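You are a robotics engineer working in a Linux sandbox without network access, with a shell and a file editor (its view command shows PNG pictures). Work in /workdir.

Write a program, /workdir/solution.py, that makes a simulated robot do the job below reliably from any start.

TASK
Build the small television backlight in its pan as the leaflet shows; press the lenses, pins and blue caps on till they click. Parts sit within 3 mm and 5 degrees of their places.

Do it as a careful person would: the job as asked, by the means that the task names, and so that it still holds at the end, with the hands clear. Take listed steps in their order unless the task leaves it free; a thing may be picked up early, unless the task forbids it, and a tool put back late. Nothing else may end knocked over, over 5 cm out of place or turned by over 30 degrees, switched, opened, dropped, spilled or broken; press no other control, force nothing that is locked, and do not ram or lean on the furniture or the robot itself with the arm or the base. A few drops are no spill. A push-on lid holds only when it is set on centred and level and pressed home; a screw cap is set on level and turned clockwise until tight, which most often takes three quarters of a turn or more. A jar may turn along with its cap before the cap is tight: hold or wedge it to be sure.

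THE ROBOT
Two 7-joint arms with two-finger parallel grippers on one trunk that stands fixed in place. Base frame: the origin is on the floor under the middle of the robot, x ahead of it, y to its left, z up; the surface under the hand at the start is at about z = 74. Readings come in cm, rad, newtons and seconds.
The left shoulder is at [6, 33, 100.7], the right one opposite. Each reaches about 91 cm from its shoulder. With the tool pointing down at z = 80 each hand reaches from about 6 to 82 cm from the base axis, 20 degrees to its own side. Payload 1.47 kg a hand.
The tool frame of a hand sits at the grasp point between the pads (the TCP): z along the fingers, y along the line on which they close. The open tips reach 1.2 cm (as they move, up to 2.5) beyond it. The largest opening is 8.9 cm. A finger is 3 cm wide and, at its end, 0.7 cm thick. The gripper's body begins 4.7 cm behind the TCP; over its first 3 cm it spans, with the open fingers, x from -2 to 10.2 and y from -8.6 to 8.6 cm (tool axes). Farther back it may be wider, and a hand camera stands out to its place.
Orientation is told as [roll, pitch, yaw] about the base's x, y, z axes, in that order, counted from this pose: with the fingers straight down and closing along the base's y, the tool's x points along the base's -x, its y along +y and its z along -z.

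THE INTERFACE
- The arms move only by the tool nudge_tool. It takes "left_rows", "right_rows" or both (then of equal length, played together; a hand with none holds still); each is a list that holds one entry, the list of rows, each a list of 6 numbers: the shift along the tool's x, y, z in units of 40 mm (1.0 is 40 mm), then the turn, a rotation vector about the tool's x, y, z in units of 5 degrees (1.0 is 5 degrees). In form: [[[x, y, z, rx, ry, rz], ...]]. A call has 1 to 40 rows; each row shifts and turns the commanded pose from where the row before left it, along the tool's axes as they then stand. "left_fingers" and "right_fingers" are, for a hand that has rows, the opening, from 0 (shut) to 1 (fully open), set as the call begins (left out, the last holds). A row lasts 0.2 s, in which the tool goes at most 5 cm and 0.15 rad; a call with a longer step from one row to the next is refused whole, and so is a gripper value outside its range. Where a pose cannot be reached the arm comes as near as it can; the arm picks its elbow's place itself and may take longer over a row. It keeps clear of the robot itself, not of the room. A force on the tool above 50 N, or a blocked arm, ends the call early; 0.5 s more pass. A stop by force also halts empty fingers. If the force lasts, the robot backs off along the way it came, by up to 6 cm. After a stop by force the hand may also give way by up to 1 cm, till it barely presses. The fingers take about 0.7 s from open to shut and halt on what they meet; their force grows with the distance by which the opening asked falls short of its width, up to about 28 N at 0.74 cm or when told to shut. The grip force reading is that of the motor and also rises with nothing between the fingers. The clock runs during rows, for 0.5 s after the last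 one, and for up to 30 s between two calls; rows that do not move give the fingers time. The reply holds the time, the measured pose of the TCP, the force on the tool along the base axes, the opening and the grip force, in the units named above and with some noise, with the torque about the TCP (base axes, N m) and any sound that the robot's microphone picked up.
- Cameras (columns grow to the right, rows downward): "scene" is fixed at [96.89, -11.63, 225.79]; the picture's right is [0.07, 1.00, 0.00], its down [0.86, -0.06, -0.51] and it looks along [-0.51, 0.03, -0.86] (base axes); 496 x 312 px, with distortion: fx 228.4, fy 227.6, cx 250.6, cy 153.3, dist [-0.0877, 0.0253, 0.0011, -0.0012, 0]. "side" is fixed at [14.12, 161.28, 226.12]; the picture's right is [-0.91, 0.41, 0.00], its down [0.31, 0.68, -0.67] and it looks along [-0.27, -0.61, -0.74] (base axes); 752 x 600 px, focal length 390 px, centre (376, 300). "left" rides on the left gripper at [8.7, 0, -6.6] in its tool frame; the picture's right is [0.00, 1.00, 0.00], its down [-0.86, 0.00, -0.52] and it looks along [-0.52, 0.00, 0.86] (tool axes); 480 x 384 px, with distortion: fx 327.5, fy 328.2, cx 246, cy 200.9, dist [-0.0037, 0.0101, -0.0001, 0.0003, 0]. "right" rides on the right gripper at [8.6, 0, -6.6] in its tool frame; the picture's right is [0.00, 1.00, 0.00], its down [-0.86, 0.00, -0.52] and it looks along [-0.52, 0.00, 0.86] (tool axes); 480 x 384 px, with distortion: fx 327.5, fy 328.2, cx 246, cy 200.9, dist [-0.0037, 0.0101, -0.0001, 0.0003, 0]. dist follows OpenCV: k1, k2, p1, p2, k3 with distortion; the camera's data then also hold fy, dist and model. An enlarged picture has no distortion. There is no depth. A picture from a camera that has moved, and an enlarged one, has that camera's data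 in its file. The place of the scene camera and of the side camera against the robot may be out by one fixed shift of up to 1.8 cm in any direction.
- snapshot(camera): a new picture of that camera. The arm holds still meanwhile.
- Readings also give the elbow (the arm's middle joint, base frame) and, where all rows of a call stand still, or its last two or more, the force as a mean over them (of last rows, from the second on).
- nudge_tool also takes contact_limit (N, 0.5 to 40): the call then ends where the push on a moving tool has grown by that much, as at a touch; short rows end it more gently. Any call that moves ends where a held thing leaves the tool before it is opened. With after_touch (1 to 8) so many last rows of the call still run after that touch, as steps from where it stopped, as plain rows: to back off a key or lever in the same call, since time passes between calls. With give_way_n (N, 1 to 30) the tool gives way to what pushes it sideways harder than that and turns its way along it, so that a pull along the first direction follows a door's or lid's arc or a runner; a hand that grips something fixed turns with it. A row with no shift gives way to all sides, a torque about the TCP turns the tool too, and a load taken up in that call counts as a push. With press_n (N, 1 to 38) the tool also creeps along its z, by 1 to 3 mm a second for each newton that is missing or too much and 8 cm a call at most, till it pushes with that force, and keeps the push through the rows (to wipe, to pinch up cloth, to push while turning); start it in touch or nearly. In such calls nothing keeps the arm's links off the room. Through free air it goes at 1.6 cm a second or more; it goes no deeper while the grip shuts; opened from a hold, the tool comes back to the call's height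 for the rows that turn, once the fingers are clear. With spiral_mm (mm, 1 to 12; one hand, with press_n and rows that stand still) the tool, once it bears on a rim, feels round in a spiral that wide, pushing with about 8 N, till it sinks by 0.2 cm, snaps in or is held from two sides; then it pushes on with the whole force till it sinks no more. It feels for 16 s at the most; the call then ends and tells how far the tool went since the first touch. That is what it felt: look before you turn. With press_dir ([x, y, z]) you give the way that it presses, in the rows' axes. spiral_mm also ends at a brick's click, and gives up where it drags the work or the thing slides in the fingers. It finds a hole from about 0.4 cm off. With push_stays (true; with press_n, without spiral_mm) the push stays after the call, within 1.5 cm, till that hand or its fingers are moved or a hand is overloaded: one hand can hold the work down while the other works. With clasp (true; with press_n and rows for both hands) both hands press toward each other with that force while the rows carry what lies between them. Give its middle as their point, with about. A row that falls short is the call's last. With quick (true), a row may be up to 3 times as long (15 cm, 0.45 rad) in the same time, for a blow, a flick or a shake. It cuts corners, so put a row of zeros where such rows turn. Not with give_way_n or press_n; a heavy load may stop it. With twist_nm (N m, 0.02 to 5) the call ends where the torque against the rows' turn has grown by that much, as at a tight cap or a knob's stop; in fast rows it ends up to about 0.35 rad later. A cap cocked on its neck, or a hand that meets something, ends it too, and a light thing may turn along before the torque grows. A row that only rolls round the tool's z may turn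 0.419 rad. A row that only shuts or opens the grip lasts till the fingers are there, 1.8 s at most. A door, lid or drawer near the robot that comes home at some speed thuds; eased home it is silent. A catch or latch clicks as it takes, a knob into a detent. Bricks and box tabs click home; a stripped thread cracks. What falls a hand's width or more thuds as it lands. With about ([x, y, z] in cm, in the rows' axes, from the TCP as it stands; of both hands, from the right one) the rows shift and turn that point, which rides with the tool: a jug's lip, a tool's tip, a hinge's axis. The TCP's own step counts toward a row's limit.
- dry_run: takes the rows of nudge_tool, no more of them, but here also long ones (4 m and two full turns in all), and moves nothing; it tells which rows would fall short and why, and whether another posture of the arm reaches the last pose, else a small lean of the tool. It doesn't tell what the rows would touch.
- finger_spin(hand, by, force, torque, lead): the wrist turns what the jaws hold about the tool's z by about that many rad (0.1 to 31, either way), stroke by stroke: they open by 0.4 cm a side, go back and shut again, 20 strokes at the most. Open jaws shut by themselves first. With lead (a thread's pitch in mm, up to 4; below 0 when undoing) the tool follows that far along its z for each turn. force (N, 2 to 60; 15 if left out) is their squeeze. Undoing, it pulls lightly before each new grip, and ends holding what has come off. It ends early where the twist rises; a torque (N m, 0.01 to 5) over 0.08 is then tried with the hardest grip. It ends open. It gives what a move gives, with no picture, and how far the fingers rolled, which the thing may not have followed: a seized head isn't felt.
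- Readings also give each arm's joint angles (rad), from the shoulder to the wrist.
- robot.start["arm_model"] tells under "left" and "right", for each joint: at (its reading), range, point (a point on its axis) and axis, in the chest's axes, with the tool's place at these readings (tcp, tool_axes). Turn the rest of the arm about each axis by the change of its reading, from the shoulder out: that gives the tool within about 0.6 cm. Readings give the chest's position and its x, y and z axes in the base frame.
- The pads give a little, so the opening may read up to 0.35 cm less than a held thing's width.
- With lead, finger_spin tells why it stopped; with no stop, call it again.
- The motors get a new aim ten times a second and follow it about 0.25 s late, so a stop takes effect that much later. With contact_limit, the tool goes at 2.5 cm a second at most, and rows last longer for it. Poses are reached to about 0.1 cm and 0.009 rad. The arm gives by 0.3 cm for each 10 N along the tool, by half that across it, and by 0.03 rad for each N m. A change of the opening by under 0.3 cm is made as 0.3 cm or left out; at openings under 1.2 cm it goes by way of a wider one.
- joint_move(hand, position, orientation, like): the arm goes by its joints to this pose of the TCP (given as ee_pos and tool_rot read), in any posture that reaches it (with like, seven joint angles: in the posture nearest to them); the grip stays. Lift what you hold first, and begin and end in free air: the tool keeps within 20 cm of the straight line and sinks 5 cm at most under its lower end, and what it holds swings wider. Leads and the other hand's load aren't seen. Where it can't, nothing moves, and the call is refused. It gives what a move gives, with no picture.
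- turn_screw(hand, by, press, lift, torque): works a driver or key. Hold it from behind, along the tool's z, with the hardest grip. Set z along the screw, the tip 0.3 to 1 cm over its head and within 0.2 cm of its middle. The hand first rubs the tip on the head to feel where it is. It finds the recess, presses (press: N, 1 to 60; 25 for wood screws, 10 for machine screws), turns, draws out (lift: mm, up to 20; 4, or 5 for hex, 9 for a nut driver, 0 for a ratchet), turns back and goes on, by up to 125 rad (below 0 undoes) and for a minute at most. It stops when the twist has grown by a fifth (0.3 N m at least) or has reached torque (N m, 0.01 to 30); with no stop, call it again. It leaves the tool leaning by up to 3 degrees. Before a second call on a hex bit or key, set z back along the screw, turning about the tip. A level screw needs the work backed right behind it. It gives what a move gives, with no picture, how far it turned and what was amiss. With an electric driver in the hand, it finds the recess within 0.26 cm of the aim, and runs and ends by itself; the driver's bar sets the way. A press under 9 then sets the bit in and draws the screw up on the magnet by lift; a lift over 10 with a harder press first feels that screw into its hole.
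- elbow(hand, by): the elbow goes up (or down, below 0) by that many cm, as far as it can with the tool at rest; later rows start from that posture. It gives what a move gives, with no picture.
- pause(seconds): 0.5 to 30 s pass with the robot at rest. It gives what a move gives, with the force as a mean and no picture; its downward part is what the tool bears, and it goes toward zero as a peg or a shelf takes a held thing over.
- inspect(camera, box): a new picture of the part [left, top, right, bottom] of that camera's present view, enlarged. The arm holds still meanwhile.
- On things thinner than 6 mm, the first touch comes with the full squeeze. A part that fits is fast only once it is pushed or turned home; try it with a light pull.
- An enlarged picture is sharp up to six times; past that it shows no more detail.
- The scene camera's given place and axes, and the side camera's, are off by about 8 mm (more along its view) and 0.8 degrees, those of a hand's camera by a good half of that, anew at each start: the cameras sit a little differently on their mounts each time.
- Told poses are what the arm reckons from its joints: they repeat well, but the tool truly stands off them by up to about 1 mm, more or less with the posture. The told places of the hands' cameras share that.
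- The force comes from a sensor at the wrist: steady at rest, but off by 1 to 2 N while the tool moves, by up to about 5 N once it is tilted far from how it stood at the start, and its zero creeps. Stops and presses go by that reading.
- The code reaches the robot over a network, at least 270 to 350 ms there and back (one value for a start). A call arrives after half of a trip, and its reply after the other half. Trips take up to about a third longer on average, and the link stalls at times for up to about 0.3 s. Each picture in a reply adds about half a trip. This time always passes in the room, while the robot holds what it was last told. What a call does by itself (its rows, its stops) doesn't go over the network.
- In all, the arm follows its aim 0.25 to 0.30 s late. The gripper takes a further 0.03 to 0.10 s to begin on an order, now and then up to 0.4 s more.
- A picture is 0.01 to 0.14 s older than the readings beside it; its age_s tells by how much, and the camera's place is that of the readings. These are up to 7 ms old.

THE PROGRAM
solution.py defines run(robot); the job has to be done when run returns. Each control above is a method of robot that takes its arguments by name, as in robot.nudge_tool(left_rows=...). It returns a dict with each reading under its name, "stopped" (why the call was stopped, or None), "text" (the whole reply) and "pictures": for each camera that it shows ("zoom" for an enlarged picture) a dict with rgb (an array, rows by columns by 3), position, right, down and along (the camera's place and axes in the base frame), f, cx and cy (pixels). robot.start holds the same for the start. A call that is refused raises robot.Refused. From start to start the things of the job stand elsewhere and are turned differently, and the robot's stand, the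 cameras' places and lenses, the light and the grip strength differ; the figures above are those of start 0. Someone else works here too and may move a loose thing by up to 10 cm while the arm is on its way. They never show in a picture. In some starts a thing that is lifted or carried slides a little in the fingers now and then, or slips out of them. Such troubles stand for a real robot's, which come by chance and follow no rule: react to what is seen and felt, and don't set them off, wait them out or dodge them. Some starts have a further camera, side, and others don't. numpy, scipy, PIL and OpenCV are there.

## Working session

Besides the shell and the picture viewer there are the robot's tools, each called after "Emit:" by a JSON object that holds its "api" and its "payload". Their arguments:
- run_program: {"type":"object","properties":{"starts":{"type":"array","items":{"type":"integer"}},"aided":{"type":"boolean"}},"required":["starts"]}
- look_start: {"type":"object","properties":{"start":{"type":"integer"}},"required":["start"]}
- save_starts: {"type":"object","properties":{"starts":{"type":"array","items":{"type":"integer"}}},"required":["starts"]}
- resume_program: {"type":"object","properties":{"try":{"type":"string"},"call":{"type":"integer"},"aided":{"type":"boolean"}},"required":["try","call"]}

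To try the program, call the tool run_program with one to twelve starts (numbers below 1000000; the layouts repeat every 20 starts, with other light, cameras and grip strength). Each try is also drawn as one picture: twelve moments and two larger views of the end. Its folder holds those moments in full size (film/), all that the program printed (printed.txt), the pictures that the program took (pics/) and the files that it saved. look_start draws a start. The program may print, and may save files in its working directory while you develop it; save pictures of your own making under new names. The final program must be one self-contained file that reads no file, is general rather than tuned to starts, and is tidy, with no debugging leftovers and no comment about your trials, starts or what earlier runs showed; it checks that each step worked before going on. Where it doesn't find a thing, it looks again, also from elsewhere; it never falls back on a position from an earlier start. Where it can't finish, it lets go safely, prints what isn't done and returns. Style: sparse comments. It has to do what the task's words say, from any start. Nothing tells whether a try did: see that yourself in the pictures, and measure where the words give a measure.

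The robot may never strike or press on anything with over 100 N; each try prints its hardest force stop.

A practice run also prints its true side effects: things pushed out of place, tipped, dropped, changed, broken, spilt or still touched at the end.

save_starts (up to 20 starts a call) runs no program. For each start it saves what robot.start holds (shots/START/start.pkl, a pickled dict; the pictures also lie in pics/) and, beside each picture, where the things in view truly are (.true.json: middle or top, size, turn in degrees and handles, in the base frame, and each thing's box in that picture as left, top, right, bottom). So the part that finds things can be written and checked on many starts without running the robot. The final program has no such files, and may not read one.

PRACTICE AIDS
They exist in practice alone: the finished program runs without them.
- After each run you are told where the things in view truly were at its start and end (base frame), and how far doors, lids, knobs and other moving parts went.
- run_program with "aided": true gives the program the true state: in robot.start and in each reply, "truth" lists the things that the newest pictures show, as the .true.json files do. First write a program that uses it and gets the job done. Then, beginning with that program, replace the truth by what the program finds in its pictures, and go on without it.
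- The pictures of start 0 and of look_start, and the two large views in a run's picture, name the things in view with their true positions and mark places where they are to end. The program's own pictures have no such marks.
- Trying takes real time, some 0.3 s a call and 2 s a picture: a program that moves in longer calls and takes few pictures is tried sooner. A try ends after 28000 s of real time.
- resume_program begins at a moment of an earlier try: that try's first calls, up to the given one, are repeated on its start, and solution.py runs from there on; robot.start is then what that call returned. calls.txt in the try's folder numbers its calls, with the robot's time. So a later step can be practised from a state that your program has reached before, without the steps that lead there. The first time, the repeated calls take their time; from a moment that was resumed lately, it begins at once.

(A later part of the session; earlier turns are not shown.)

```bash
cd /workdir; cat src/44_job.py
```

```text
HOVER = 3.5
STEPS = (STRIP, LENS, REFLECTOR, PIN, DIFFUSER, FRAME, CAP)
TIME_LIMIT = 4000.0


class Job(Crew):
    def free_seats(self, kind):
        taken = [t.seat.p for t in self.bench.all(kind) if t.seat is not None]
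        return [seat for seat in SEATS[kind][0] if all(norm(flat(seat.p - p)) > 1 for p in taken)]

    def plan(self, thing, seats, present=None, heights=None):
        """Strips that lie against each other can't be told apart by height: at a second try the fingers feel their way."""
        bench = self.bench
        plan = plan_pick(self.arms, heights or bench.heights(thing), thing, bench.pan.pose, seats, present)
        if not plan and not heights and thing.kind is STRIP and thing.tries:
            return self.plan(thing, seats, present, bench.heights(thing, *bench.loose(STRIP)))
        return plan

    def precedence(self, thing):
        """Lowest for what lies in the pan, is surely there, lies on top or has given the least trouble."""
        away = distance(thing.pose, self.bench.pan.pose.p)
        merit = 0.5 * thing.pose.p[2] + thing.pose.score + 2.5 * (away < 9.5) if thing.kind is STRIP else 0.9 * thing.sure
        return thing.tries - merit + 0.002 * away

    def install(self, kind):
        """Fits all the parts of a kind; returns whether they are in."""
        bench = self.bench
        for _ in range(8 + 5 * COUNTS[kind]):
            if not self.free_seats(kind) or max(arm.reply["time"] for arm in self.arms) > TIME_LIMIT:
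                break
            if not bench.loose(kind) and not self.search(kind):
                break
            thing = min(bench.loose(kind), key=self.precedence)
            if thing.cramped:
                self.attempt(self.make_room, thing)
            self.attempt(self.fit_part, thing)
            self.checkpoint()  # DEV
        return not self.free_seats(kind)

    def attempt(self, step, thing):
        """Does a step with the thing; after a setback the hands are emptied and a lost part is looked for."""
        try:
            if thing in self.bench.things:
                step(thing)
        except self.troubles as setback:
            print(f"{thing.kind.name}: {setback}")
            isinstance(setback, Setback) or print(traceback.format_exc())  # DEV
            thing.tries += 1
            thing.cramped = isinstance(setback, Cramped)
            if isinstance(setback, Lost):
                self.bench.forget(setback.thing)
                if setback.thing.sure:
                    self.search(setback.thing.kind)
            elif self.busy and self.busy.load:
                self.attempt(self.put_back, self.busy.load)
            elif not thing.measured and thing.tries >= 2 + 2 * thing.sure:
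                self.bench.forget(thing)

    def fit_part(self, thing):
        """Takes the thing and fits it, or sets it down where it can be taken better."""
        kind, bench = thing.kind, self.bench
        arm = self.pick(thing, self.free_seats(kind))
        self.feel(arm)
        for again in range(4 * (arm.grasp.use != "turn")):
            choice = plan_seat(arm, bench.heights(thing), bench.pan.pose, kind, arm.hold, arm.width, self.free_seats(kind))
            if not choice:
                break
            target = self.sight(arm, *choice[1:])
            if self.push_home(arm, target):
                return self.leave(arm, choice[1] @ lying(0, 0, 0, choice[2]))
            if again and kind in (LENS, CAP) and arm.at(arm.hold.p)[2] < target.p[2] + 0.45:
                return self.tamp(arm, target, choice[1])
            arm.rise(2.0, 0.5)
            self.feel(arm)
            if kind is FRAME:
                self.find_pan(arm)
        self.set_down(arm)

    def move_aside(self, thing, spared=()):
        arm = self.pick(thing, [])
        self.feel(arm)
        self.set_down(arm, spared)

    def make_room(self, thing):
        """Drags the thing out of its corner, or else moves away a loose part that is in the way."""
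        bench, seats = self.bench, self.free_seats(thing.kind)
        thing.cramped = False
        if bench.pinning(thing) and thing.tries < 5:
            return self.move_aside(bench.pinning(thing), [thing])
        if self.plan(thing, seats):
            return
        pry = plan_pry(self.arms, bench.heights(thing), thing, bench.pan.pose)
        if pry:
            return self.pry(thing, *pry)
        drag = plan_drag(self.arms, bench.heights(thing), thing, bench, seats)
        frees = lambda drag: drag and drag[0] < 40
        others = [] if frees(drag) else [t for t in self.neighbours(thing) if self.plan(t, [])]
        for helps in (lambda heights: self.plan(thing, seats, heights=heights),
                      lambda heights: frees(plan_drag(self.arms, heights, thing, bench, seats))):
            for other in others[:3]:
                if helps(bench.heights(thing, other)):
                    return self.move_aside(other, [thing])
        if drag:
            self.drag(thing, *drag[1:])

    def neighbours(self, thing):
        """The loose parts near the thing on which it doesn't rest, the nearest first."""
        bench, under = self.bench, thing.pose(thing.kind.underside)
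        apart = lambda other: np.linalg.norm(other.pose(other.kind.underside) - thing.middle, axis=1).min()
        near = [t for kind in (STRIP, LENS, PIN, CAP, FRAME, REFLECTOR) for t in bench.loose(kind) if t is not thing and apart(t) < 8]
        rises = {t: Heights(bench.level, [t]).at(under) for t in near}
        bears = lambda t: np.mean((rises[t] > bench.table) & (np.abs(rises[t] - under[:, 2]) < 0.3)) > 0.02
        return sorted([t for t in near if not bears(t)], key=apart)

    def drag(self, thing, steps, arm, tool, width):
        print("   drag", thing.kind.name, arm.side, tool.p, attitude(tool.R), steps[-1](thing.middle), round(steps[-1].yaw))  # DEV
        self.travel(arm, tool.shifted(HOVER * UP), width)
        if not arm.lower(HOVER - 0.8, 0.5, 4.0):
            arm.settle(tool.shifted(0.8 * UP), vec(0, 0, 2.5)[None], 0.08)
            arm.lower(*((1.05, 0.06, 1.5) if thing.kind.round else (1.4, 0.09, 2.0)))
        print("      on it", arm.at.p - tool.p, arm.force)  # DEV
        if thing.kind.round:
            arm.play([arm.goal.shifted(0.08 * arm.down)])
            arm.move(steps[-1] @ arm.goal, step=0.15, contact_limit=12.0)
        else:
            arm.press(4.0, 4)
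            arm.press(4.0, 1, [step @ arm.goal for step in steps])
        arm.rise(HOVER, 0.7)
        thing.stops.append(thing.middle)
        thing.pose = steps[int(0.93 * len(steps))] @ thing.pose

    def pry(self, thing, arm, tool, width, way, steps):
        """Slides the strip up to the pan's wall, lifts its other end with one pad and lays that end across the bed."""
        print("   pry", arm.side, tool.p, attitude(tool.R), way, round(steps[-1].yaw))  # DEV
        ahead, above = unit(way), tool.shifted(0.8 * UP)
        self.travel(arm, tool.shifted(HOVER * UP), width)
        arm.lower(HOVER - 0.8, 0.5, 4.0)
        for slide in (True, False)[norm(way) < 0.15:]:
            arm.settle(above, vec(0, 0, 2.3)[None], 0.07)
            arm.lower(1.0, 0.07, 2.0)
            print("      on it", arm.at.p - tool.p, arm.force)  # DEV
            if slide:
                arm.press(4.0, 4)
                arm.press(4.0, 1, arm.path(arm.goal, arm.goal.shifted(way + 0.15 * ahead), 0.15))
                arm.move(arm.goal.shifted(0.6 * UP), above, step=0.4)
        jammed = arm.goal.shifted(0.1 * arm.down + 0.55 * ahead)
        lifted = jammed.shifted(1.5 * UP + 0.3 * ahead)
        arm.move(jammed, lifted, step=0.15)
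        self.true_strip()  # DEV
        arm.play([step @ lifted for step in steps])
        self.true_strip()  # DEV
        arm.move(arm.goal.shifted(-0.4 * UP - 0.9 * steps[-1].R @ ahead), step=0.2)
        arm.rise(HOVER)
        self.true_strip()  # DEV
        self.find_pan(arm)
        thing.pose = steps[-1] @ thing.pose.shifted(way)
        raise Lost(thing, "it has been prised up")

    def clear_rim(self):
        """Moves the caps that the diffuser and the frame would put out of reach."""
        bench = self.bench
        for _ in range(3):
            while bench.missing(CAP) > 0 and self.search(CAP):
                pass
            for cap in bench.loose(CAP):
                later = Heights(bench.ground, [t for t in bench.things if t is not cap and t.kind not in (DIFFUSER, FRAME)] + self.covers())
                beyond = np.abs(bench.pan.pose.inv()(cap.middle)[:2]) - (11.3, 7.3)
                if beyond.max() < 2.5 or not self.plan(cap, [], heights=later):
                    self.attempt(self.move_aside, cap)

    def covers(self):
        return [Thing(kind, self.bench.pan.pose @ SEATS[kind][0][0]) for kind in (DIFFUSER, FRAME)]

    def examine(self, arm, thing, hover, width):
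        """Looks at the thing on the way to the hover pose and from it, or from where nothing hides it."""
        kind, poses, heights = thing.kind, [hover], self.bench.heights()
        if not thing.views and (kind.round or kind is STRIP):
            aside = unit(flat(hover.R[:, 1])) * np.sign(hover.R[:, 1] @ (arm.shoulder - hover.p))
            back = 0.12 * max(attitude(hover.R)[1] - 20, 0) * unit(flat(hover.R[:, 0]))
            poses.insert(0, hover.shifted(5.5 * aside + 2 * UP - back))
        others = self.bench.heights(thing)
        for pose in open_views(arm, others, thing, poses) if kind.round else poses:
            self.travel(arm, pose.shifted(max(0.0, 0.8 - arm.clearance(heights, pose, width, width)) * UP), width)
            margin = 1.3 if thing.measured or thing.lost_at is None else 2.0
            thing.views = thing.views[-2:] + [arm.picture(thing.pose(kind.hull), margin)]
        found = remeasure(thing, others, 0.1 * (self.bench.failures(kind, thing.middle) == 1))
        if found is None:
            raise Lost(thing, "it isn't where it was seen")
        thing.pose, thing.measured = found, True

    def approach(self, thing, seats):
        """Looks closely at the thing till it is clear how to take it; returns the arm and the grasp."""
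        plan, thing.views = self.plan(thing, seats), []
        for _ in range(4):
            if plan:
                arm, tool, width = plan[1], thing.pose @ plan[2].pose, plan[2].wide
            else:
                arm, width = self.nearest(thing.middle), 4.0
                tool = by_corner(thing.middle + 2 * UP, aim(arm.bearing(thing.middle), 42), 42, width)
            self.examine(arm, thing, tool.shifted(HOVER * UP), width)
            plan = self.plan(thing, seats, (arm, tool))
            if not plan or self.bench.pinning(thing) and thing.tries < 4:
                raise Cramped("there is no room for the fingers")
            step = tool.inv() @ thing.pose @ plan[2].pose
            if plan[1] is arm and norm(step.p) < 3.2 and norm(rotvec_of(step.R)) < 0.45:
                break
        print("   pick", thing.kind.name, plan[1].side, plan[2].use, round(plan[0], 1), (thing.pose @ plan[2].pose).p.round(1), attitude((thing.pose @ plan[2].pose).R).round())  # DEV
        return plan[1:]

    def pick(self, thing, seats):
        """Takes the thing; returns the arm that has it."""
        arm, grasp = self.approach(thing, seats)
        tool, tips = thing.pose @ grasp.pose, vec(0, 0, 2.5)
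        thing.missed.append(tool)
        self.travel(arm, tool.shifted(HOVER * UP), grasp.wide)
        short = lambda: arm.at(tips)[2] - tool(tips)[2]
        touched = arm.lower(HOVER - 0.7, 0.5, 4.0)
        if not touched:
            arm.settle(tool.shifted(0.7 * UP), tips[None], 0.12)
            touched = arm.lower(short() + 0.15 * grasp.thin, 0.09, 2.0)
            if not touched and short() > 0.06:
                touched = arm.lower(short(), 0.06, 2.0)
            if grasp.thin and touched:
                arm.play([arm.goal.shifted(0.25 * arm.down)])
        if short() < grasp.give + 0.25:
            for width in [1.25] * (thing.kind is PIN and grasp.width < 1) + [grasp.width - 0.1] * (touched or thing.kind is PIN) + [0]:
                arm.grip(width)
        print("      short %.2f %s width %.2f" % (short(), touched, arm.width), arm.force)  # DEV
        if thing.kind is STRIP and not arm.asked and 0.08 < arm.width < 0.5:
            thing.pose, grasp.width, grasp.use = stood_up(thing.pose, arm.at), arm.width, "shift"
        if abs(arm.width - grasp.width) > 0.45 + 0.5 * (grasp.use == "shift") * (arm.width > grasp.width) or arm.asked:
            arm.grip(max(grasp.wide, arm.width + 0.4))
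            arm.rise(HOVER)
            if thing.pose.score < 0.62 and thing.kind.round and len(thing.missed) > 1:
                thing.measured = False
                raise Lost(thing, "the fingers don't find it")
            raise Setback("the fingers didn't close on it")
        arm.take(thing, grasp)
        if thing.kind is STRIP:
            self.draw_out(arm)
        arm.rise(2.0, 0.5)
        return arm

    def draw_out(self, arm):
        """Draws the gripped strip out from under whatever lies on it."""
        heights = self.bench.heights(arm.load)
        gap = lambda shift: arm.clearance(heights, arm.at.shifted(shift), arm.width, arm.width)
        for way in ways_out(heights, arm.load)[1]:
            if min(gap(way / 2), gap(way)) > min(gap(0), 0) - 0.1:
                print("      draw out", way)  # DEV
                return arm.move(arm.goal.shifted(0.3 * UP), arm.goal.shifted(way + 0.3 * UP), step=0.4, contact_limit=10.0)

    def feel(self, arm, points=()):
        """Looks at how the load sits in the fingers; returns the view, which also shows the points."""
        arm.check_load()
        kind = arm.load.kind
        view = arm.picture(np.vstack([(arm.at @ arm.hold)(kind.hull), *points]), 0.9)
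        arm.hold = measure_hold(view, kind, arm.hold)
        return view

    def sight(self, arm, seat, yaw):
        """Looks at the held part beside its seat; returns the pose in which it is to end."""
        kind, bench = arm.load.kind, self.bench
        for second in (False, True):
            target = bench.pan.pose @ seat @ lying(0, 0, 0, yaw)
            self.travel(arm, lookout(arm, bench.heights(arm.load), target))
            close = self.feel(arm, [target(kind.hull)])
            view = arm.picture() if kind.round or kind is STRIP else close
            for v in (view, close):
                shroud(v, kind, arm.at @ arm.hold)
            pan = measure_pan([view], bench, 0.0 if kind is FRAME else 1.0)
            print("      pan %.2f" % pan.score, pan.p - bench.pan.pose.p, round(pan.yaw - bench.pan.pose.yaw, 2), round(angle(pan.axis, UP), 2))  # DEV
            near = norm(pan.p - bench.pan.pose.p) < 0.4
            if pan.score > (0.4 if second else 0.6 if near else 0.7):
                bench.move_pan(pan)
                break
            if not second:
                self.find_pan(arm)
        target = measure_seat(close, bench, kind, bench.pan.pose @ seat) @ lying(0, 0, 0, yaw)
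        bench.move_pan(lying(*bench.pan.pose.p[:2], bench.table, bench.pan.pose.yaw))
        now = arm.goal.R @ arm.hold.R
        return Pose(target.p, upright(now[:, 2]).T @ now if kind.round else rot_z(target.yaw))

    def find_pan(self, arm):
        bench = self.bench
        built = Kind(PAN.name, landmarks(bench), [PAN.hull], RIM)
        views = []
        for distance, aside in ((28, 0), (34, 7)):
            self.cross(arm, arm.facing(bench.pan.pose.p + aside * EY, 0, 28, distance, -8))
            views.append(arm.picture())
            if arm.load:
                shroud(views[-1], arm.load.kind, arm.at @ arm.hold)
        others = [t.pose.p for t in bench.things if t.kind in (BOARD, REST, BLOCK)]
        for pose in find_large(views, built, bench.table, others):
            print("      pan found %.2f" % pose.score, pose.p - bench.pan.pose.p, pose.yaw)  # DEV
            if pose.score > 0.62 and norm(pose.p - bench.pan.pose.p) < 12:
                bench.move_pan(lying(*pose.p[:2], bench.table, bench.pan.pose.yaw + wrap(pose.yaw - bench.pan.pose.yaw, 180)))

    def push_home(self, arm, target):
        """Lowers the held part onto its seat; returns whether it got there."""
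        kind = arm.load.kind
        entry, drop = SEATS[kind][1:3]
        above = target.shifted((entry + 0.3) * UP) @ arm.hold.inv()
        arm.move(above.shifted((1.9 if kind is STRIP else 1.0) * UP), above, step=1.0)
        arm.settle(above, arm.hold(kind.hull), 0.06 if kind.round else 0.09)
        arm.check_load()
        print("      aim", attitude(above.R).round(), arm.at(arm.hold.p) - above(arm.hold.p), np.degrees(rotvec_of(arm.at.R @ above.R.T)))  # DEV
        height = lambda: arm.at(arm.hold.p)[2] - target.p[2]
        arm.clicked = False
        if kind.round:
            arm.lower(height() + 0.2, 0.1, 3.0)
            print("      down", round(height(), 2))  # DEV
            for astray in (height() > {LENS: 0.45, PIN: 0.38, CAP: 0.75}[kind], True):
                if not arm.clicked:
                    if astray:
                        arm.circle(0.22)
                        print("      circled", round(height(), 2))  # DEV
                    arm.click()
                    print("      press", arm.clicked, arm.at(arm.hold.p) - target.p)  # DEV
            return arm.clicked
        if kind is not REFLECTOR:
            arm.lower(0.85, 0.04, 5.0, 0.1)
            print("      sway", round(height(), 2), arm.force)  # DEV
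        arm.lower(height() + 0.2, 0.12, 4.0)
        print("      down", round(height(), 2), arm.force)  # DEV
        if kind is STRIP and height() > drop + 0.2:
            arm.circle(0.22)
            arm.lower(height() + 0.2, 0.12, 4.0)
            print("      circled", round(height(), 2), arm.force)  # DEV
        return height() < max(drop + 0.2, entry / 2)

    def tamp(self, arm, target, seat):
        """Lets go of a part that is on its seat, and presses it home from above with the shut fingertips."""
        thing = arm.load
        arm.release(SEATS[thing.kind][3])
        arm.rise(HOVER, 0.7)
        thing.pose = target
        az, tilt, _ = attitude(arm.goal.R)
        tool = by_corner(target.p + rot_z(az) @ vec(-0.15, 0, thing.kind.hull[:, 2].max()), aim(az, max(tilt, 8)), 8, 0.0)
        arm.move(tool.shifted(2.0 * UP), step=1.0, width=0)
        arm.move(tool.shifted(0.9 * UP), step=0.5)
        arm.settle(tool.shifted(0.9 * UP), vec(0, 0, 2.5)[None], 0.1)
        arm.lower(1.2, 0.1, 3.0)
        arm.click()
        print("      tamp", arm.clicked, arm.at.p - tool.p)  # DEV
        arm.rise(HOVER, 0.7)
        if not arm.clicked:
            raise Setback("it doesn't click")
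        thing.seat = seat

    def leave(self, arm, seat):
        """Lets the part go; those that don't click are checked from above, together with their like."""
        thing, bench = arm.load, self.bench
        arm.release(SEATS[thing.kind][3])
        arm.rise(HOVER)
        thing.pose = bench.pan.pose @ seat
        if not thing.kind.round:
            self.cross(arm, arm.facing(bench.pan.pose.p, 0, 28, 26, -3))
            view = arm.picture(bench.pan.pose(PAN.hull), 3.5 - 2.5 * (thing.kind is STRIP))
            for other in [thing] + [t for t in bench.all(thing.kind) if t.seat is not None]:
                self.confirm(view, other, other.seat or seat)
        thing.seat = seat

    def confirm(self, view, thing, seat):
        kind, bench, thing.seat = thing.kind, self.bench, None
        found = fit([view], kind.shape, thing.pose, (0.3, 0.3, 0.1, 1, 1, 1.5), (0.8, 0.4, 0.2, 0.1))
        least = (1.0, 0.6, 0.35)[lit([view], found)] if kind is STRIP else 0.74
        print("      lit", lit([view], found))  # DEV
        rest = copy.deepcopy(view)
        shroud(rest, kind, found)
        pan = measure_pan([rest], bench)
        pan = pan if pan.score > 0.6 and kind in (STRIP, REFLECTOR) else bench.pan.pose
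        misses = (pan.inv() @ found)(kind.hull[::2]) - seat(kind.hull[::2])
        print("      seated %.2f pan %.2f" % (found.score, getattr(pan, "score", 0)), misses.round(2).tolist())  # DEV
        if found.score < least:
            raise Lost(thing, "it isn't in its place")
        if np.abs(misses[:, :2]).max() > (0.3 if kind is STRIP else 0.45) or misses[:, 2].max() > 0.65:
            thing.pose = found
            raise Setback("it doesn't sit right")
        if kind in (DIFFUSER, FRAME):
            bench.move_pan(lying(*found.p[:2], bench.table, found.yaw - seat.yaw))
        thing.seat = seat

    def set_down(self, arm, spared=()):
        bench = self.bench
        tool = plan_rest(self.arms, arm, bench, self.free_seats(arm.load.kind), [*spared, *self.covers()])
        print("   set down", tool.p, attitude(tool.R), angle((tool @ arm.hold).axis, UP))  # DEV
        self.travel(arm, tool.shifted(2.0 * UP))
        arm.load.missed = []
        arm.load.stops.append((tool @ arm.hold).p)
        self.let_go(arm, 2.0)

    def put_back(self, thing):
        arm = self.busy
        back = self.cross(arm, arm.origin.shifted(2.0 * UP), margin=3.0)
        self.let_go(arm, 2.0 if back else arm.at.p[2] - self.bench.table)

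    def let_go(self, arm, depth):
        """Lowers the load till it rests, and leaves it there."""
        arm.lower(depth - 0.5, 0.4, 4.0) or arm.lower(1.0, 0.06, 1.5)
        arm.load.pose = fallen(arm.load.kind, arm.at @ arm.hold)
        slant = abs(arm.at.R[2, 1])
        if slant > 0.35:
            arm.rise(0.7 * slant)
        arm.release(1.0 + 0.6 * (slant > 0.35))
        arm.rise(HOVER, 0.7)

    def build(self):
        """Does the steps in their order, as far as they work."""
        self.survey()
        for kind in STEPS if self.bench.all(PAN) else ():
            if kind is DIFFUSER:
                self.clear_rim()
            if not self.install(kind):
                break

    def finish(self):
        """Empties the hands and takes them clear of the work."""
        if self.busy and self.busy.load:
            self.attempt(self.put_back, self.busy.load)
        self.park()


def run(robot):
    job = Job(robot)
    for stage in (job.build, job.finish):
        try:
            stage()
        except job.troubles as trouble:
            print(f"stopped: {trouble}")
    undone = [f"{len(job.free_seats(kind))} x {kind.name}" for kind in STEPS if job.free_seats(kind)]
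    print("Not fitted: " + ", ".join(undone) if undone else "The backlight is built.")
```

```bash
cd /workdir; cat src/26_survey.py src/28_bench.py
```

```text
def plan_views(views, step, z, blur=0.0):
    """Each view laid flat at height z: its colours, where it has any, and where it looks the most steeply."""
    points = grid(step, z)
    layers, slants = [], []
    for view in views:
        uv = view.project(points)
        valid = view.holds(uv, 1) & ((points - view.pose.p) @ view.pose.axis > 5)
        valid = cv2.erode(valid.astype(np.uint8), np.ones((5, 5), np.uint8)) > 0
        layers.append((view.sample(uv, blur), valid))
        slants.append(np.where(valid, np.linalg.norm((points - view.pose.p)[..., :2], axis=-1), 1e3))
    steepest = np.argmin(slants, axis=0)
    return [(image, valid, valid & (steepest == k)) for k, (image, valid) in enumerate(layers)]


def peaks(score, radius, count, floor):
    score = score.astype(np.float32)
    top = (score >= cv2.dilate(score, np.ones((2 * radius + 1,) * 2, np.uint8))) & (score > floor)
    return sorted(map(tuple, np.argwhere(top)), key=lambda k: -score[k])[:count]


def outlines(views, kind, table, count, hue=(0.5, 0.35, 0.15), step=0.2):
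    """Places and turns at which the kind's outline shows best in this hue."""
    z = table + kind.level
    slope = np.zeros(grid(step, z).shape[:2] + (2,), np.float32)
    for image, _, mine in plan_views(views, step, z, 0.8):
        grey = image @ np.float32(hue)
        slope[mine] = np.stack([cv2.Sobel(grey, cv2.CV_32F, *d, scale=0.25) for d in ((0, 1), (1, 0))], -1)[mine]
    slope /= np.sqrt(np.sum(slope ** 2, -1, keepdims=True) + 8.0 ** 2)
    ways = [np.maximum(slope @ np.float32([np.cos(a), np.sin(a)]), 0) ** 4 for a in np.arange(24) * np.pi / 12]
    ways += [np.maximum(ways[k], ways[(k + 12) % 24]) for k in range(24)]
    pad, (nx, ny) = int(16 / step), slope.shape[:2]
    ways = [np.pad(cv2.blur(cv2.dilate(w, np.ones((3, 3), np.uint8)), (3, 3)), pad) for w in ways]
    rows = kind.shape.edges(1e3 * UP)
    rows = rows[::max(1, len(rows) // 90)]
    best, turns = np.zeros((nx, ny), np.float32), np.zeros((nx, ny))
    for yaw in np.arange(0, kind.period, 3.0):
        cells = np.round(rows[:, :3] @ rot_z(yaw).T / step).astype(int) + pad
        bins = np.round((np.degrees(np.arctan2(rows[:, 4], rows[:, 3])) + yaw + np.where(rows[:, 6] < 0, -90, 90)) / 15)
        score = np.zeros((nx, ny), np.float32)
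        for (i, j, _), k in zip(cells, bins.astype(int) % 24 + 24 * (rows[:, 6] == 0)):
            score += ways[k][i:i + nx, j:j + ny]
        turns[score > best] = yaw
        best = np.maximum(best, score)
    return [lying(*(AREA[0] + step * np.array(k)), table, turns[k]) for k in peaks(best / len(rows), 4, count, 0.2)]


def showing(views, kind, pose, count=4):
    """The views that show the most of a thing, the nearest first."""
    corners = pose(np.vstack([kind.hull, kind.middle]))
    shares = [np.mean(v.holds(v.project(corners))) for v in views]
    order = sorted(range(len(views)), key=lambda k: norm(views[k].pose.p - pose.p) - 20 * shares[k])
    return [views[k] for k in order if shares[k] > 0.3][:count]


def find_large(views, kind, table, taken=(), bases=(0.0,), tilt=0.4):
    """The best fit of a large kind that lies about so high and so tilted, away from the places that others have taken."""
    found = []
    for base in bases:
        for guess in [g for g in outlines(views, kind, table + base, 16) if all(norm(flat(g.p - p)) > 6 for p in taken)][:6]:
            near = showing(views, kind, guess)
            if near:
                found.append(fit(near, kind.shape, guess, (0.5, 0.5, 0.1 + 0.08 * tilt, tilt, tilt, 2.5), (0.9,) * (1 + (tilt > 1)) + (0.35, 0.15)))
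    found = [pose for pose in found if pose.score > (0.72 if tilt > 1 else 0.5) and pose.seen > 0.4 and pose.p[2] > table - 0.5]
    return sorted(found, key=lambda pose: -pose.score)[:1]


YELLOW, BLUE, WHITE = vec(0.5, 0.5, -1.0), vec(-1.0, 0.0, 1.0), vec(0.55, 0.0, 0.45)
CREAM, ON_WOOD = vec(1.25, -0.6, -0.1), vec(-0.2, 0.0, 1.0)


def spots(view, hue, radius, z, floor, spare=0, skip=None):
    """Pixels that stand out in this hue against a ring round them, of which so many twelfths may be alike."""
    scale = view.f[0] / norm(view.at_height(view.c, z) - view.pose.p)
    shrink = min(1.0, 10.0 / (radius * scale))
    image = cv2.resize(view.rgb, None, fx=shrink, fy=shrink, interpolation=cv2.INTER_AREA)
    r = radius * scale * shrink
    field = cv2.GaussianBlur(np.log(image.astype(np.float32) + 10) @ np.float32(hue), (0, 0), 0.12 * r)
    pad, (h, w) = int(r) + 1, field.shape
    if skip is not None and not skip.all():
        skip = cv2.resize(skip.astype(np.uint8), (w, h)) > 0
        field[skip] = np.median(field[~skip])
    wide = np.pad(field, pad, mode="edge")
    offsets = [np.round(pad + r * vec(np.cos(a), np.sin(a))).astype(int) for a in np.arange(12) * np.pi / 6]
    excess = field - np.sort([wide[i:i + h, j:j + w] for i, j in offsets], axis=0)[-1 - spare]
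    score = cv2.GaussianBlur(np.maximum(excess, 0), (0, 0), 0.15 * r)
    found = [((vec(j, i) + 0.5) / shrink - 0.5, float(score[i, j])) for i, j in peaks(score, int(0.4 * r), 60, floor)]
    return [(uv, strength) for uv, strength in found if view.holds(uv, 2)]


def clutter(view, radius):
    """How much edges, however faint, run all ways within this many pixels."""
    grey = cv2.GaussianBlur(np.log(view.rgb.astype(np.float32) + 30).mean(2), (0, 0), 0.7)
    x, y = [cv2.Sobel(grey, cv2.CV_32F, *d) for d in ((1, 0), (0, 1))]
    size = np.hypot(x, y)
    weight = (cv2.dilate(view.hidden, np.ones((3, 3), np.uint8)) == 0) / (size ** 2 + (3 * np.median(size) + 0.01) ** 2)
    xx, xy, yy = [cv2.GaussianBlur(a * weight, (0, 0), 0.55 * radius) for a in (x * x, x * y, y * y)]
    return ((xx + yy) / 2 - np.hypot((xx - yy) / 2, xy)).astype(np.float32)


def tint(views, points, hue):
    """The mean hue at each of the points, over the views that show it."""
    total, count = 0, 0
    for view in views:
        uv = view.project(points)
        total = total + np.log(view.sample(uv[None], 0.5)[0] + 10) @ hue * view.holds(uv)
        count = count + view.holds(uv)
    return np.where(count > 0, total / np.maximum(count, 1), np.nan)


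def lit(views, pose):
    """How many of a strip's two LEDs stand out in yellow."""
    yellow = tint(views, pose([(u + d, 0, 0.25) for u in (-2.7, 2.7) for d in (0, -0.7, 0.7)]), YELLOW).reshape(2, 3)
    return int(np.sum(yellow[:, 0] - np.fmax(yellow[:, 1], yellow[:, 2]) > 0.2))


def shows_back(views, pose):
    """Whether a plain cream band lies here, unlike the ground on either side of it."""
    rows = [pose([(u, v, 0.16) for u in np.arange(-4, 4.1, 0.2)]) for v in (0, -0.6, 0.6, -1.35, 1.35)]
    bands = [tint(views, points, YELLOW) for points in rows]
    own, seen = np.fmax(bands[1], bands[2]), np.isfinite(bands[0] + bands[1] + bands[2])
    if seen.sum() < 23 or np.sum(bands[0] - own > 0.2) > 1 or not -0.1 < np.median(own[seen]) < 0.3:
        return False
    steps = [np.nanmedian(np.r_[bands[0] - side, 0]) for side in bands[3:]]
    return np.nanmedian(tint(views, rows[0], WHITE)) > 4.9 and all(step > 0.05 or step < -0.15 for step in steps)


def led_pairs(views, table):
    guesses = []
    for view in views:
        leds = [(view.at_height(uv, table + 1.0), s) for uv, s in spots(view, YELLOW, 0.55, table + 1.0, 0.15, 1)]
        for k, (a, first) in enumerate(leds):
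            for b, second in leds[:k]:
                if 4.2 < norm(b - a) < 6.2:
                    guess = Pose((a + b) / 2, rot_z(heading(b - a)))
                    guess.score, guess.view = min(first, second), view
                    guesses.append(guess)
    return distinct(guesses, 0.6, 8)


def find_strips(views, table):
    guesses = led_pairs(views, table)
    for guess in outlines(views, STRIP, table, 12):
        guess = guess.shifted(STRIP.level * UP)
        guesses += [guess] if showing(views, STRIP, guess) else []
    found = []
    for guess in guesses:
        near = showing(views, STRIP, guess, 3) or [guess.view]
        source = getattr(guess, "view", near[0])
        for z in (0.0, 0.7, 1.5):
            p = source.at_height(source.project(guess.p), table + z + 0.2) - 0.2 * UP
            for shape, least in ((STRIP.shape, 1), (STRIP_FRONT, 2)):
                pose = fit(near, shape, Pose(p, guess.R), (0.3, 0.3, 0.4, 10, 10, 3), (0.7, 0.35, 0.2, 0.12))
                pose.lit = lit(near, pose)
                if pose.lit >= least and pose.p[2] > table - 0.4 and pose.score > 0.7 - 0.2 * pose.lit:
                    pose.score += 0.3 * (pose.lit - 2)
                    found.append(pose)
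                    break
    sure = distinct([pose for pose in found if pose.lit == 2], 1.0, 15)
    return distinct(sure + [p for p in found if all(norm(flat(p.p - q.p)) > 2.2 for q in sure)], 1.0, 15)


def find_overturned_strips(views, table):
    found = []
    for guess in outlines(views, STRIP, table, 10, 4 * YELLOW) + outlines(views, STRIP, table, 10):
        near = showing(views, STRIP, guess, 3)
        for z in (0.1, 0.8, 1.7) if near else ():
            p = near[0].at_height(near[0].project(guess.p + STRIP.level * UP), table + z + 0.2) - 0.2 * UP
            pose = fit(near, STRIP_BACK, Pose(p, guess.R), (0.4, 0.4, 0.4, 10, 10, 3), (0.8, 0.35, 0.2, 0.12))
            if pose.score > 0.58 and pose.p[2] > table - 0.4 and shows_back(near, pose):
                found.append(overturned(pose))
    return distinct(found, 2.5)


def overturned(pose, over=OVERTURN):
    other = pose @ over
    other.score = pose.score
    return other


def find_covered_strips(views, table, heights):
    """Strips of which only a part shows between other things."""
    open_views = [copy.copy(view) for view in views]
    for view in open_views:
        view.hidden = view.hidden | heights.shade(view, table)
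    found = []
    for guess in outlines(views, STRIP, table, 60):
        near = showing(open_views, STRIP, guess, 3)
        if near and np.mean(heights.at(guess(STRIP.solid)) > table + 0.05) < 0.75:
            pose = fit(near, STRIP.shape, guess, (0.5, 0.5, 0.05, 1, 1, 3), (0.9, 0.35, 0.15))
            middle, sides = [pose([(u, v, 0.16) for u in np.arange(-5, 5, 0.3) for v in (-half, half)]) for half in (0.55, 1.3)]
            steps = tint(near, middle, WHITE) - tint(near, sides, WHITE)
            cream = (steps > 0.25) & (tint(near, middle, YELLOW) > -0.1)
            if pose.score > 0.55 and cream.sum() > max(12, 0.8 * np.isfinite(steps).sum()):
                found.append(pose)
    return distinct(found, 2.0)


def distinct(poses, apart, turned=180):
    kept = []
    for pose in sorted(poses, key=lambda p: -p.score):
        if all(norm(flat(pose.p - q.p)) > apart or abs(wrap(pose.yaw - q.yaw, 180)) > turned for q in kept):
            kept.append(pose)
    return kept


def bare_bench(views, table):
    """Where some view shows the bench's own colour, which has less red than anything that stands on it."""
    bare = np.zeros(grid(2 * CELL, table).shape[:2], bool)
    for image, valid, _ in plan_views(views, 2 * CELL, table, 1.0):
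        red = np.log((image[..., 0] + 10) / (image[..., 1] + 10))
        if valid.any():
            bare |= valid & (red < np.percentile(red[valid], 15) + 0.11) & (image[..., 1] > 35)
    return cv2.resize(bare.astype(np.uint8), None, fx=2, fy=2, interpolation=cv2.INTER_NEAREST)


def stances(kind):
    """Turns from which to start the fit of a round part."""
    leans = {PIN: (0, 40, 75, 106, 180), LENS: (0, 25, 55, 90, 125, 155, 180), CAP: (0, 90, 180)}[kind]
    return [rot_z(az) @ rot_y(lean) for lean in leans for az in (range(0, 360, 30) if lean % 180 else (0,))]


def resting(kind, rot, point, z):
    """The pose with the part's middle over the point and its lowest spot at height z."""
    r, h = exposed(kind, rot).shape.r, exposed(kind, rot).shape.z
    low = np.min(h * rot[2, 2] - r * np.sqrt(max(0.0, 1 - rot[2, 2] ** 2)))
    return Pose(vec(*(point - rot @ kind.middle)[:2], z - low), rot)


def silhouette(view, kind, pose):
    mask = np.zeros(view.rgb.shape[:2], np.uint8)
    rings = [view.project(pose(ring(0, 0, z, r)[:, :3])) for r, z in zip(kind.shape.r, kind.shape.z)]
    for a, b in zip(rings, rings[1:]):
        cv2.fillConvexPoly(mask, cv2.convexHull(np.round(np.clip(8 * np.vstack([a, b]), -3e4, 3e4)).astype(np.int32)), 1, shift=3)
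    return mask


def overlap(views, kind, pose):
    """How well the part's silhouette matches a patch of its own colour; white in the shade shows by its want of blue."""
    shares = []
    for view in views:
        inside = silhouette(view, exposed(kind, pose.R), pose)
        reach = int(0.4 * view.f[0] / norm(pose.p - view.pose.p)) + 1
        about = cv2.dilate(inside, np.ones((2 * reach + 1,) * 2, np.uint8)) > view.hidden
        inside = inside[about] > 0
        if inside.sum() > 20 and (~inside).sum() > 20:
            values = np.log(view.rgb[about] + 10.0) @ np.transpose([BLUE] if kind is CAP else [WHITE, -BLUE, ON_WOOD])
            own, other = np.percentile(values[inside], 60, axis=0), np.median(values[~inside], axis=0)
            telling = own[0] > 0.35 if kind is CAP else np.array([True, True, other[1] > 0.35])
            patch = (values > other + np.maximum(0.4 * (own - other), 0.08)) & telling
            shares.append(np.max(patch[inside].sum(0) / (inside.sum() + patch[~inside].sum(0))))
    return float(np.mean(shares)) if shares else 0.0


def likeness(views, kind, pose):
    """How sure a fit of a round part is; a clear lens on a white ground shows by its edges alone."""
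    patch = overlap(views, kind, pose)
    if kind is not LENS:
        return float(np.sqrt(pose.score * patch))
    edges = 0.2 + 0.85 * pose.all_round
    return edges if pale(views, pose(kind.middle)) else float(np.sqrt(edges * min(edges, patch)))


def unlikely(heights, middle):
    """By how much less a round part is believed in here: astride an edge, on a ledge or inside a fitted one."""
    astride = np.ptp(heights.at(middle + disc(0.4, 0.0))) > 0.7
    perched = np.mean(heights.at(middle + disc(1.0, 0.0)) < middle[2] - 2.2) > 0.1
    inside = any(t.kind.round and t.seat is not None and norm(t.middle - middle) < 1.0 for t in heights.things)
    return 0.08 * (astride or perched) + 0.5 * inside


def pale(views, point):
    """Whether the spot is about as bright as the brightest round it, as a hole or the bench is not."""
    inside, outside = [tint(views, point + ring(0, 0, 0, r)[:, :3], WHITE) for r in (0.6, 1.25)]
    return np.nanmedian(np.r_[inside, -9]) > np.nanpercentile(np.r_[outside, -9], 70) - 0.3


def fit_round(views, kind, point, base, known=None):
    """The best pose of a round part that the first view shows at this point, resting at about this height."""
    uv, fits = views[0].project(point), []
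    for rot in stances(kind):
        shown = exposed(kind, rot)
        pose = resting(kind, rot, point, base)
        pose = resting(kind, rot, views[0].at_height(uv, pose(shown.middle)[2]), base)
        lean = 0.5 if abs(rot[2, 2]) > 0.99 else 8.0
        fits.append(fit(views[:2], shown.shape, pose, (0.2, 0.2, 0.1, lean, lean, 10), (0.45, 0.2), 120))
    fits = sorted(fits[1:-1], key=lambda f: -f.score * f.seen ** 0.5)[:5] + [fits[0], fits[-1]] + ([] if known is None else [known])
    fits = [fit(views, exposed(kind, f.R).shape, f, (0.1, 0.1, 0.1, 3, 3, 5), (0.2, 0.1), 120) for f in fits]
    for pose in fits:
        pose.score = likeness(views, kind, pose)
    return max(fits, key=lambda f: f.score)


def sighted(view, uv, heights, table):
    """The middles that a round part may have if it shows at this pixel and rests on what is known to stand there."""
    ray = view.at_height(np.tile(uv, (40, 1)), table + 0.6 + np.linspace(3.9, 0, 40)[:, None])
    borne = np.r_[False, ray[:-1, 2] - 0.6 <= heights.at(ray[:-1]), True]
    return ray[borne[1:] & ~borne[:-1]]


def round_guesses(views, kind, heights, table, shaded):
    """Spots that have a round kind's size and hue, the clearest first; shaded leaves out what is known."""
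    guesses = []
    hue, radius = {CAP: (BLUE, 1.15), PIN: (CREAM, 1.5), LENS: (WHITE, 1.5)}[kind]
    wood, parts = heights.only(BOARD, REST), heights.only(STRIP, LENS, REFLECTOR, FRAME)
    for view in views:
        skip = (view.hidden > 0) | (shaded and heights.shade(view, table))
        found = [(spot, not shaded) for spot in spots(view, hue, radius, table + 0.6, 0.14, 3, skip)]
        if kind is not CAP and wood.shade(view, table).any():
            skip = ~wood.shade(view, table) | (shaded and parts.shade(view, table))
            found += [((uv, 0.7 * strength), True) for uv, strength in spots(view, ON_WOOD, radius, table + 1.4, 0.17, 3, skip)]
        for (uv, strength), raised in found:
            places = sighted(view, uv, heights, table) if raised else [view.at_height(uv, table + 0.6)]
            guess = Pose(places[-1])
            guess.score, guess.view, guess.places = strength, view, places
            guesses.append(guess)
    return distinct(guesses, 0.8)


def faint_spots(views, heights, table):
    """Where edges on a white part belong to nothing that is known; only a close look can tell what lies there."""
    points = grid(0.2, 0.0)
    points[..., 2] = heights.at(points) + 0.5
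    white = heights.only(PAN, REFLECTOR, DIFFUSER)
    total = count = 0
    for view in views:
        uv = view.project(points)
        field = clutter(heights.without_edges(view), 0.9 * view.f[0] / (view.pose.p[2] - table))
        seen = view.holds(uv, 6) & (unit(points - view.pose.p) @ view.pose.axis > 0.6)
        total = total + seen * cv2.remap(field, np.clip(uv, 0, 2000).astype(np.float32), None, cv2.INTER_LINEAR)
        count = count + seen
    score = total / (count + 0.5) * (white.at(points) > table)
    guesses = []
    for k in peaks(score, 5, 12, 0.04):
        guess = Pose(points[k] - 0.5 * UP)
        guess.score = 0.42 + 1.2 * min(float(score[k]), 0.16)
        guesses += [guess] if pale(views, points[k]) else []
    return guesses


def find_on_stands(views, board):
    """The lenses that sit on their stands on the peg board."""
    found = []
    for u, v in STANDS + [(2.0, -2.5), (2.0, 2.5)]:
        guess = Pose(board((u, v, 1.4)))
        near = showing(views, LENS, guess, 3)
        pose = fit(near, LENS.shape, guess, (0.2, 0.2, 0.05, 0, 0, 0), (0.35, 0.15)) if near else None
        if pose and overlap(near, LENS, pose) > 0.5:
            found.append(pose)
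    return found
COUNTS = {PAN: 1, BOARD: 1, REST: 1, DIFFUSER: 1, FRAME: 1, REFLECTOR: 1, STRIP: 3, LENS: 6, PIN: 2, CAP: 4}


def distance(pose, point):
    return 0.0 if point is None else norm(flat(pose.p - point))


class Bench:
    """What is known of the work top and of the things on it."""

    def __init__(self, table):
        self.table = table
        self.things, self.doubtful, self.last_seen = [], [], {}
        self.bare, self.covered = np.zeros((2,) + grid(CELL, 0).shape[:2], np.uint8)
        self.level = np.full(self.bare.shape, table, np.float32)
        self.ground = self.level

    def all(self, kind):
        return [t for t in self.things if t.kind is kind]

    def loose(self, kind):
        return [t for t in self.all(kind) if t.seat is None]

    def missing(self, kind):
        return COUNTS[kind] - len(self.all(kind))

    @property
    def pan(self):
        return self.all(PAN)[0]

    def move_pan(self, pose):
        self.pan.pose = pose
        for thing in self.things:
            if thing.seat is not None:
                thing.pose = pose @ thing.seat

    def heights(self, *without):
        return Heights(self.ground, [t for t in self.things if t not in without])

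    @property
    def known(self):
        return self.bare | swell(self.covered, 1.2)

    @property
    def top(self):
        """Where there is bench to bear a thing."""
        return self.bare | (1 - swell(1 - swell(self.bare | self.covered, 1.0), 1.0)) & self.known

    def chart(self, views):
        """Takes whatever is neither bare bench nor a known thing, and lies behind the front edge, as an obstacle."""
        self.bare |= bare_bench(views, self.table)
        self.covered |= Heights(self.level, self.things).z > self.table
        known = self.known
        strange = (1 - known) & np.maximum.accumulate(known, axis=0)
        strange = swell(1 - swell(1 - strange, 1.3), 1.3)
        depth = cv2.distanceTransform(strange, cv2.DIST_L2, 3) * CELL
        self.ground = self.level + strange * np.minimum(1.5 + 2.5 * depth, 12.0)

    def add(self, kind, poses):
        for pose in sorted(poses, key=lambda p: -p.score):
            thing = Thing(kind, pose)
            others = [t.middle for t in self.things if t.kind is kind or t.kind.round and kind.round]
            if kind is STRIP:
                others += [t.pose((u, 0, 0)) for t in self.all(kind) if t.seat is not None
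                           and abs(wrap(t.pose.yaw - pose.yaw, 180)) < 10 for u in np.arange(-6.0, 6.1)]
            if self.missing(kind) > 0 and all(norm(flat(thing.middle - p)) > 0.9 for p in others):
                self.things.append(thing)
                if kind is DIFFUSER and pose.p[2] > self.table + 1 and kind not in self.last_seen and not self.all(BLOCK):
                    self.things.append(Thing(BLOCK, pose))

    def pinning(self, thing):
        """The loose frame, if it lies on the strip or against it."""
        frames = self.loose(FRAME) if thing.kind is STRIP else []
        return next((t for t in frames if Heights(self.level, [t]).gap(thing.pose(STRIP.solid)) < -0.4), None)

    def forget(self, thing):
        """Gives up a thing that isn't at its place; what shows there counts for less from now on."""
        self.things.remove(thing)
        self.last_seen[thing.kind] = thing.middle if thing.measured or thing.lost_at is None else thing.lost_at
        if not thing.measured:
            self.doubtful.append((thing.kind, thing.middle))

    def failures(self, kind, point, within=1.5):
        return sum(k is kind and norm(flat(point - p)) < within for k, p in self.doubtful)

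    def find(self, views, kind, thorough=False, about=None, floor=0.5):
        """Adds the things of a kind that the views show; thorough also looks on and under other things."""
        if self.missing(kind) <= 0:
            return
        if kind.round:
            if kind is LENS and self.all(BOARD):
                self.add(kind, find_on_stands(views, self.all(BOARD)[0].pose))
            found = self.find_round(views, kind, True, about) if self.missing(kind) > 0 else []
            if thorough and sum(pose.score > 0.68 for pose in found) < self.missing(kind):
                found += self.find_round(views, kind, False, about)
            self.add(kind, [pose for pose in found if pose.score + 0.005 * distance(pose, about) > floor])
        elif kind is STRIP:
            for search in (find_strips, find_overturned_strips, functools.partial(find_covered_strips, heights=self.heights())):
                if self.missing(kind) > 0:
                    self.add(kind, [pose for pose in search(views, self.table) if self.failures(kind, pose.p, 4.0) < 2])
        else:
            taken = [t.pose.p for t in self.things if COUNTS.get(t.kind) == 1 and (t.kind is PAN or not thorough)]
            found = find_large(views, kind, self.table, taken, (2.0, 0.0) if kind is DIFFUSER else (0.0,))
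            self.add(kind, found + find_large(views, kind, self.table, [], range(5 * thorough), 5.0))

    def find_round(self, views, kind, shaded, about):
        heights = Heights(self.level, self.things)
        placed = [t.middle for t in self.things if t.kind.round and (t.kind is kind or t.kind is not LENS or t.seat is None)]
        known, strange = self.known, self.ground > self.level

        def likely(guess):
            round_it = cells(guess(ring(0, 0, 0, 1.6)[:, :3]))
            apart = all(norm(flat(p - q)) > 0.9 for p in placed for q in getattr(guess, "places", [guess.p]))
            return apart and known[round_it].mean() > 0.4 and strange[round_it].mean() < 0.2

        guesses = filter(likely, round_guesses(views, kind, heights, self.table, shaded))
        found = list(filter(likely, faint_spots(views, heights, self.table))) if kind is not CAP and not shaded else []
        cleared = functools.lru_cache(None)(lambda view: heights.without_edges(view) if kind is LENS else view)
        for guess in sorted(guesses, key=lambda g: -g.score / (8 + distance(g, about)))[:12 if shaded else 20]:
            fits = []
            for p in guess.places:
                others = [v for v in showing(views, kind, guess, 6) if v is not guess.view]
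                near = [v for v in others if heights.in_sight(p + ring(0, 0, 0.2, 0.5)[:, :3], v.pose.p) > 0.6] or others
                fits.append(fit_round([cleared(view) for view in [guess.view] + near[:2]], kind, p, p[2] - 0.6))
                fits[-1].score -= unlikely(heights, fits[-1](kind.middle))
            found.append(max(fits, key=lambda pose: pose.score))
        for pose in found:
            pose.score -= 0.1 * self.failures(kind, pose(kind.middle)) + 0.005 * distance(pose, about)
        return found
```

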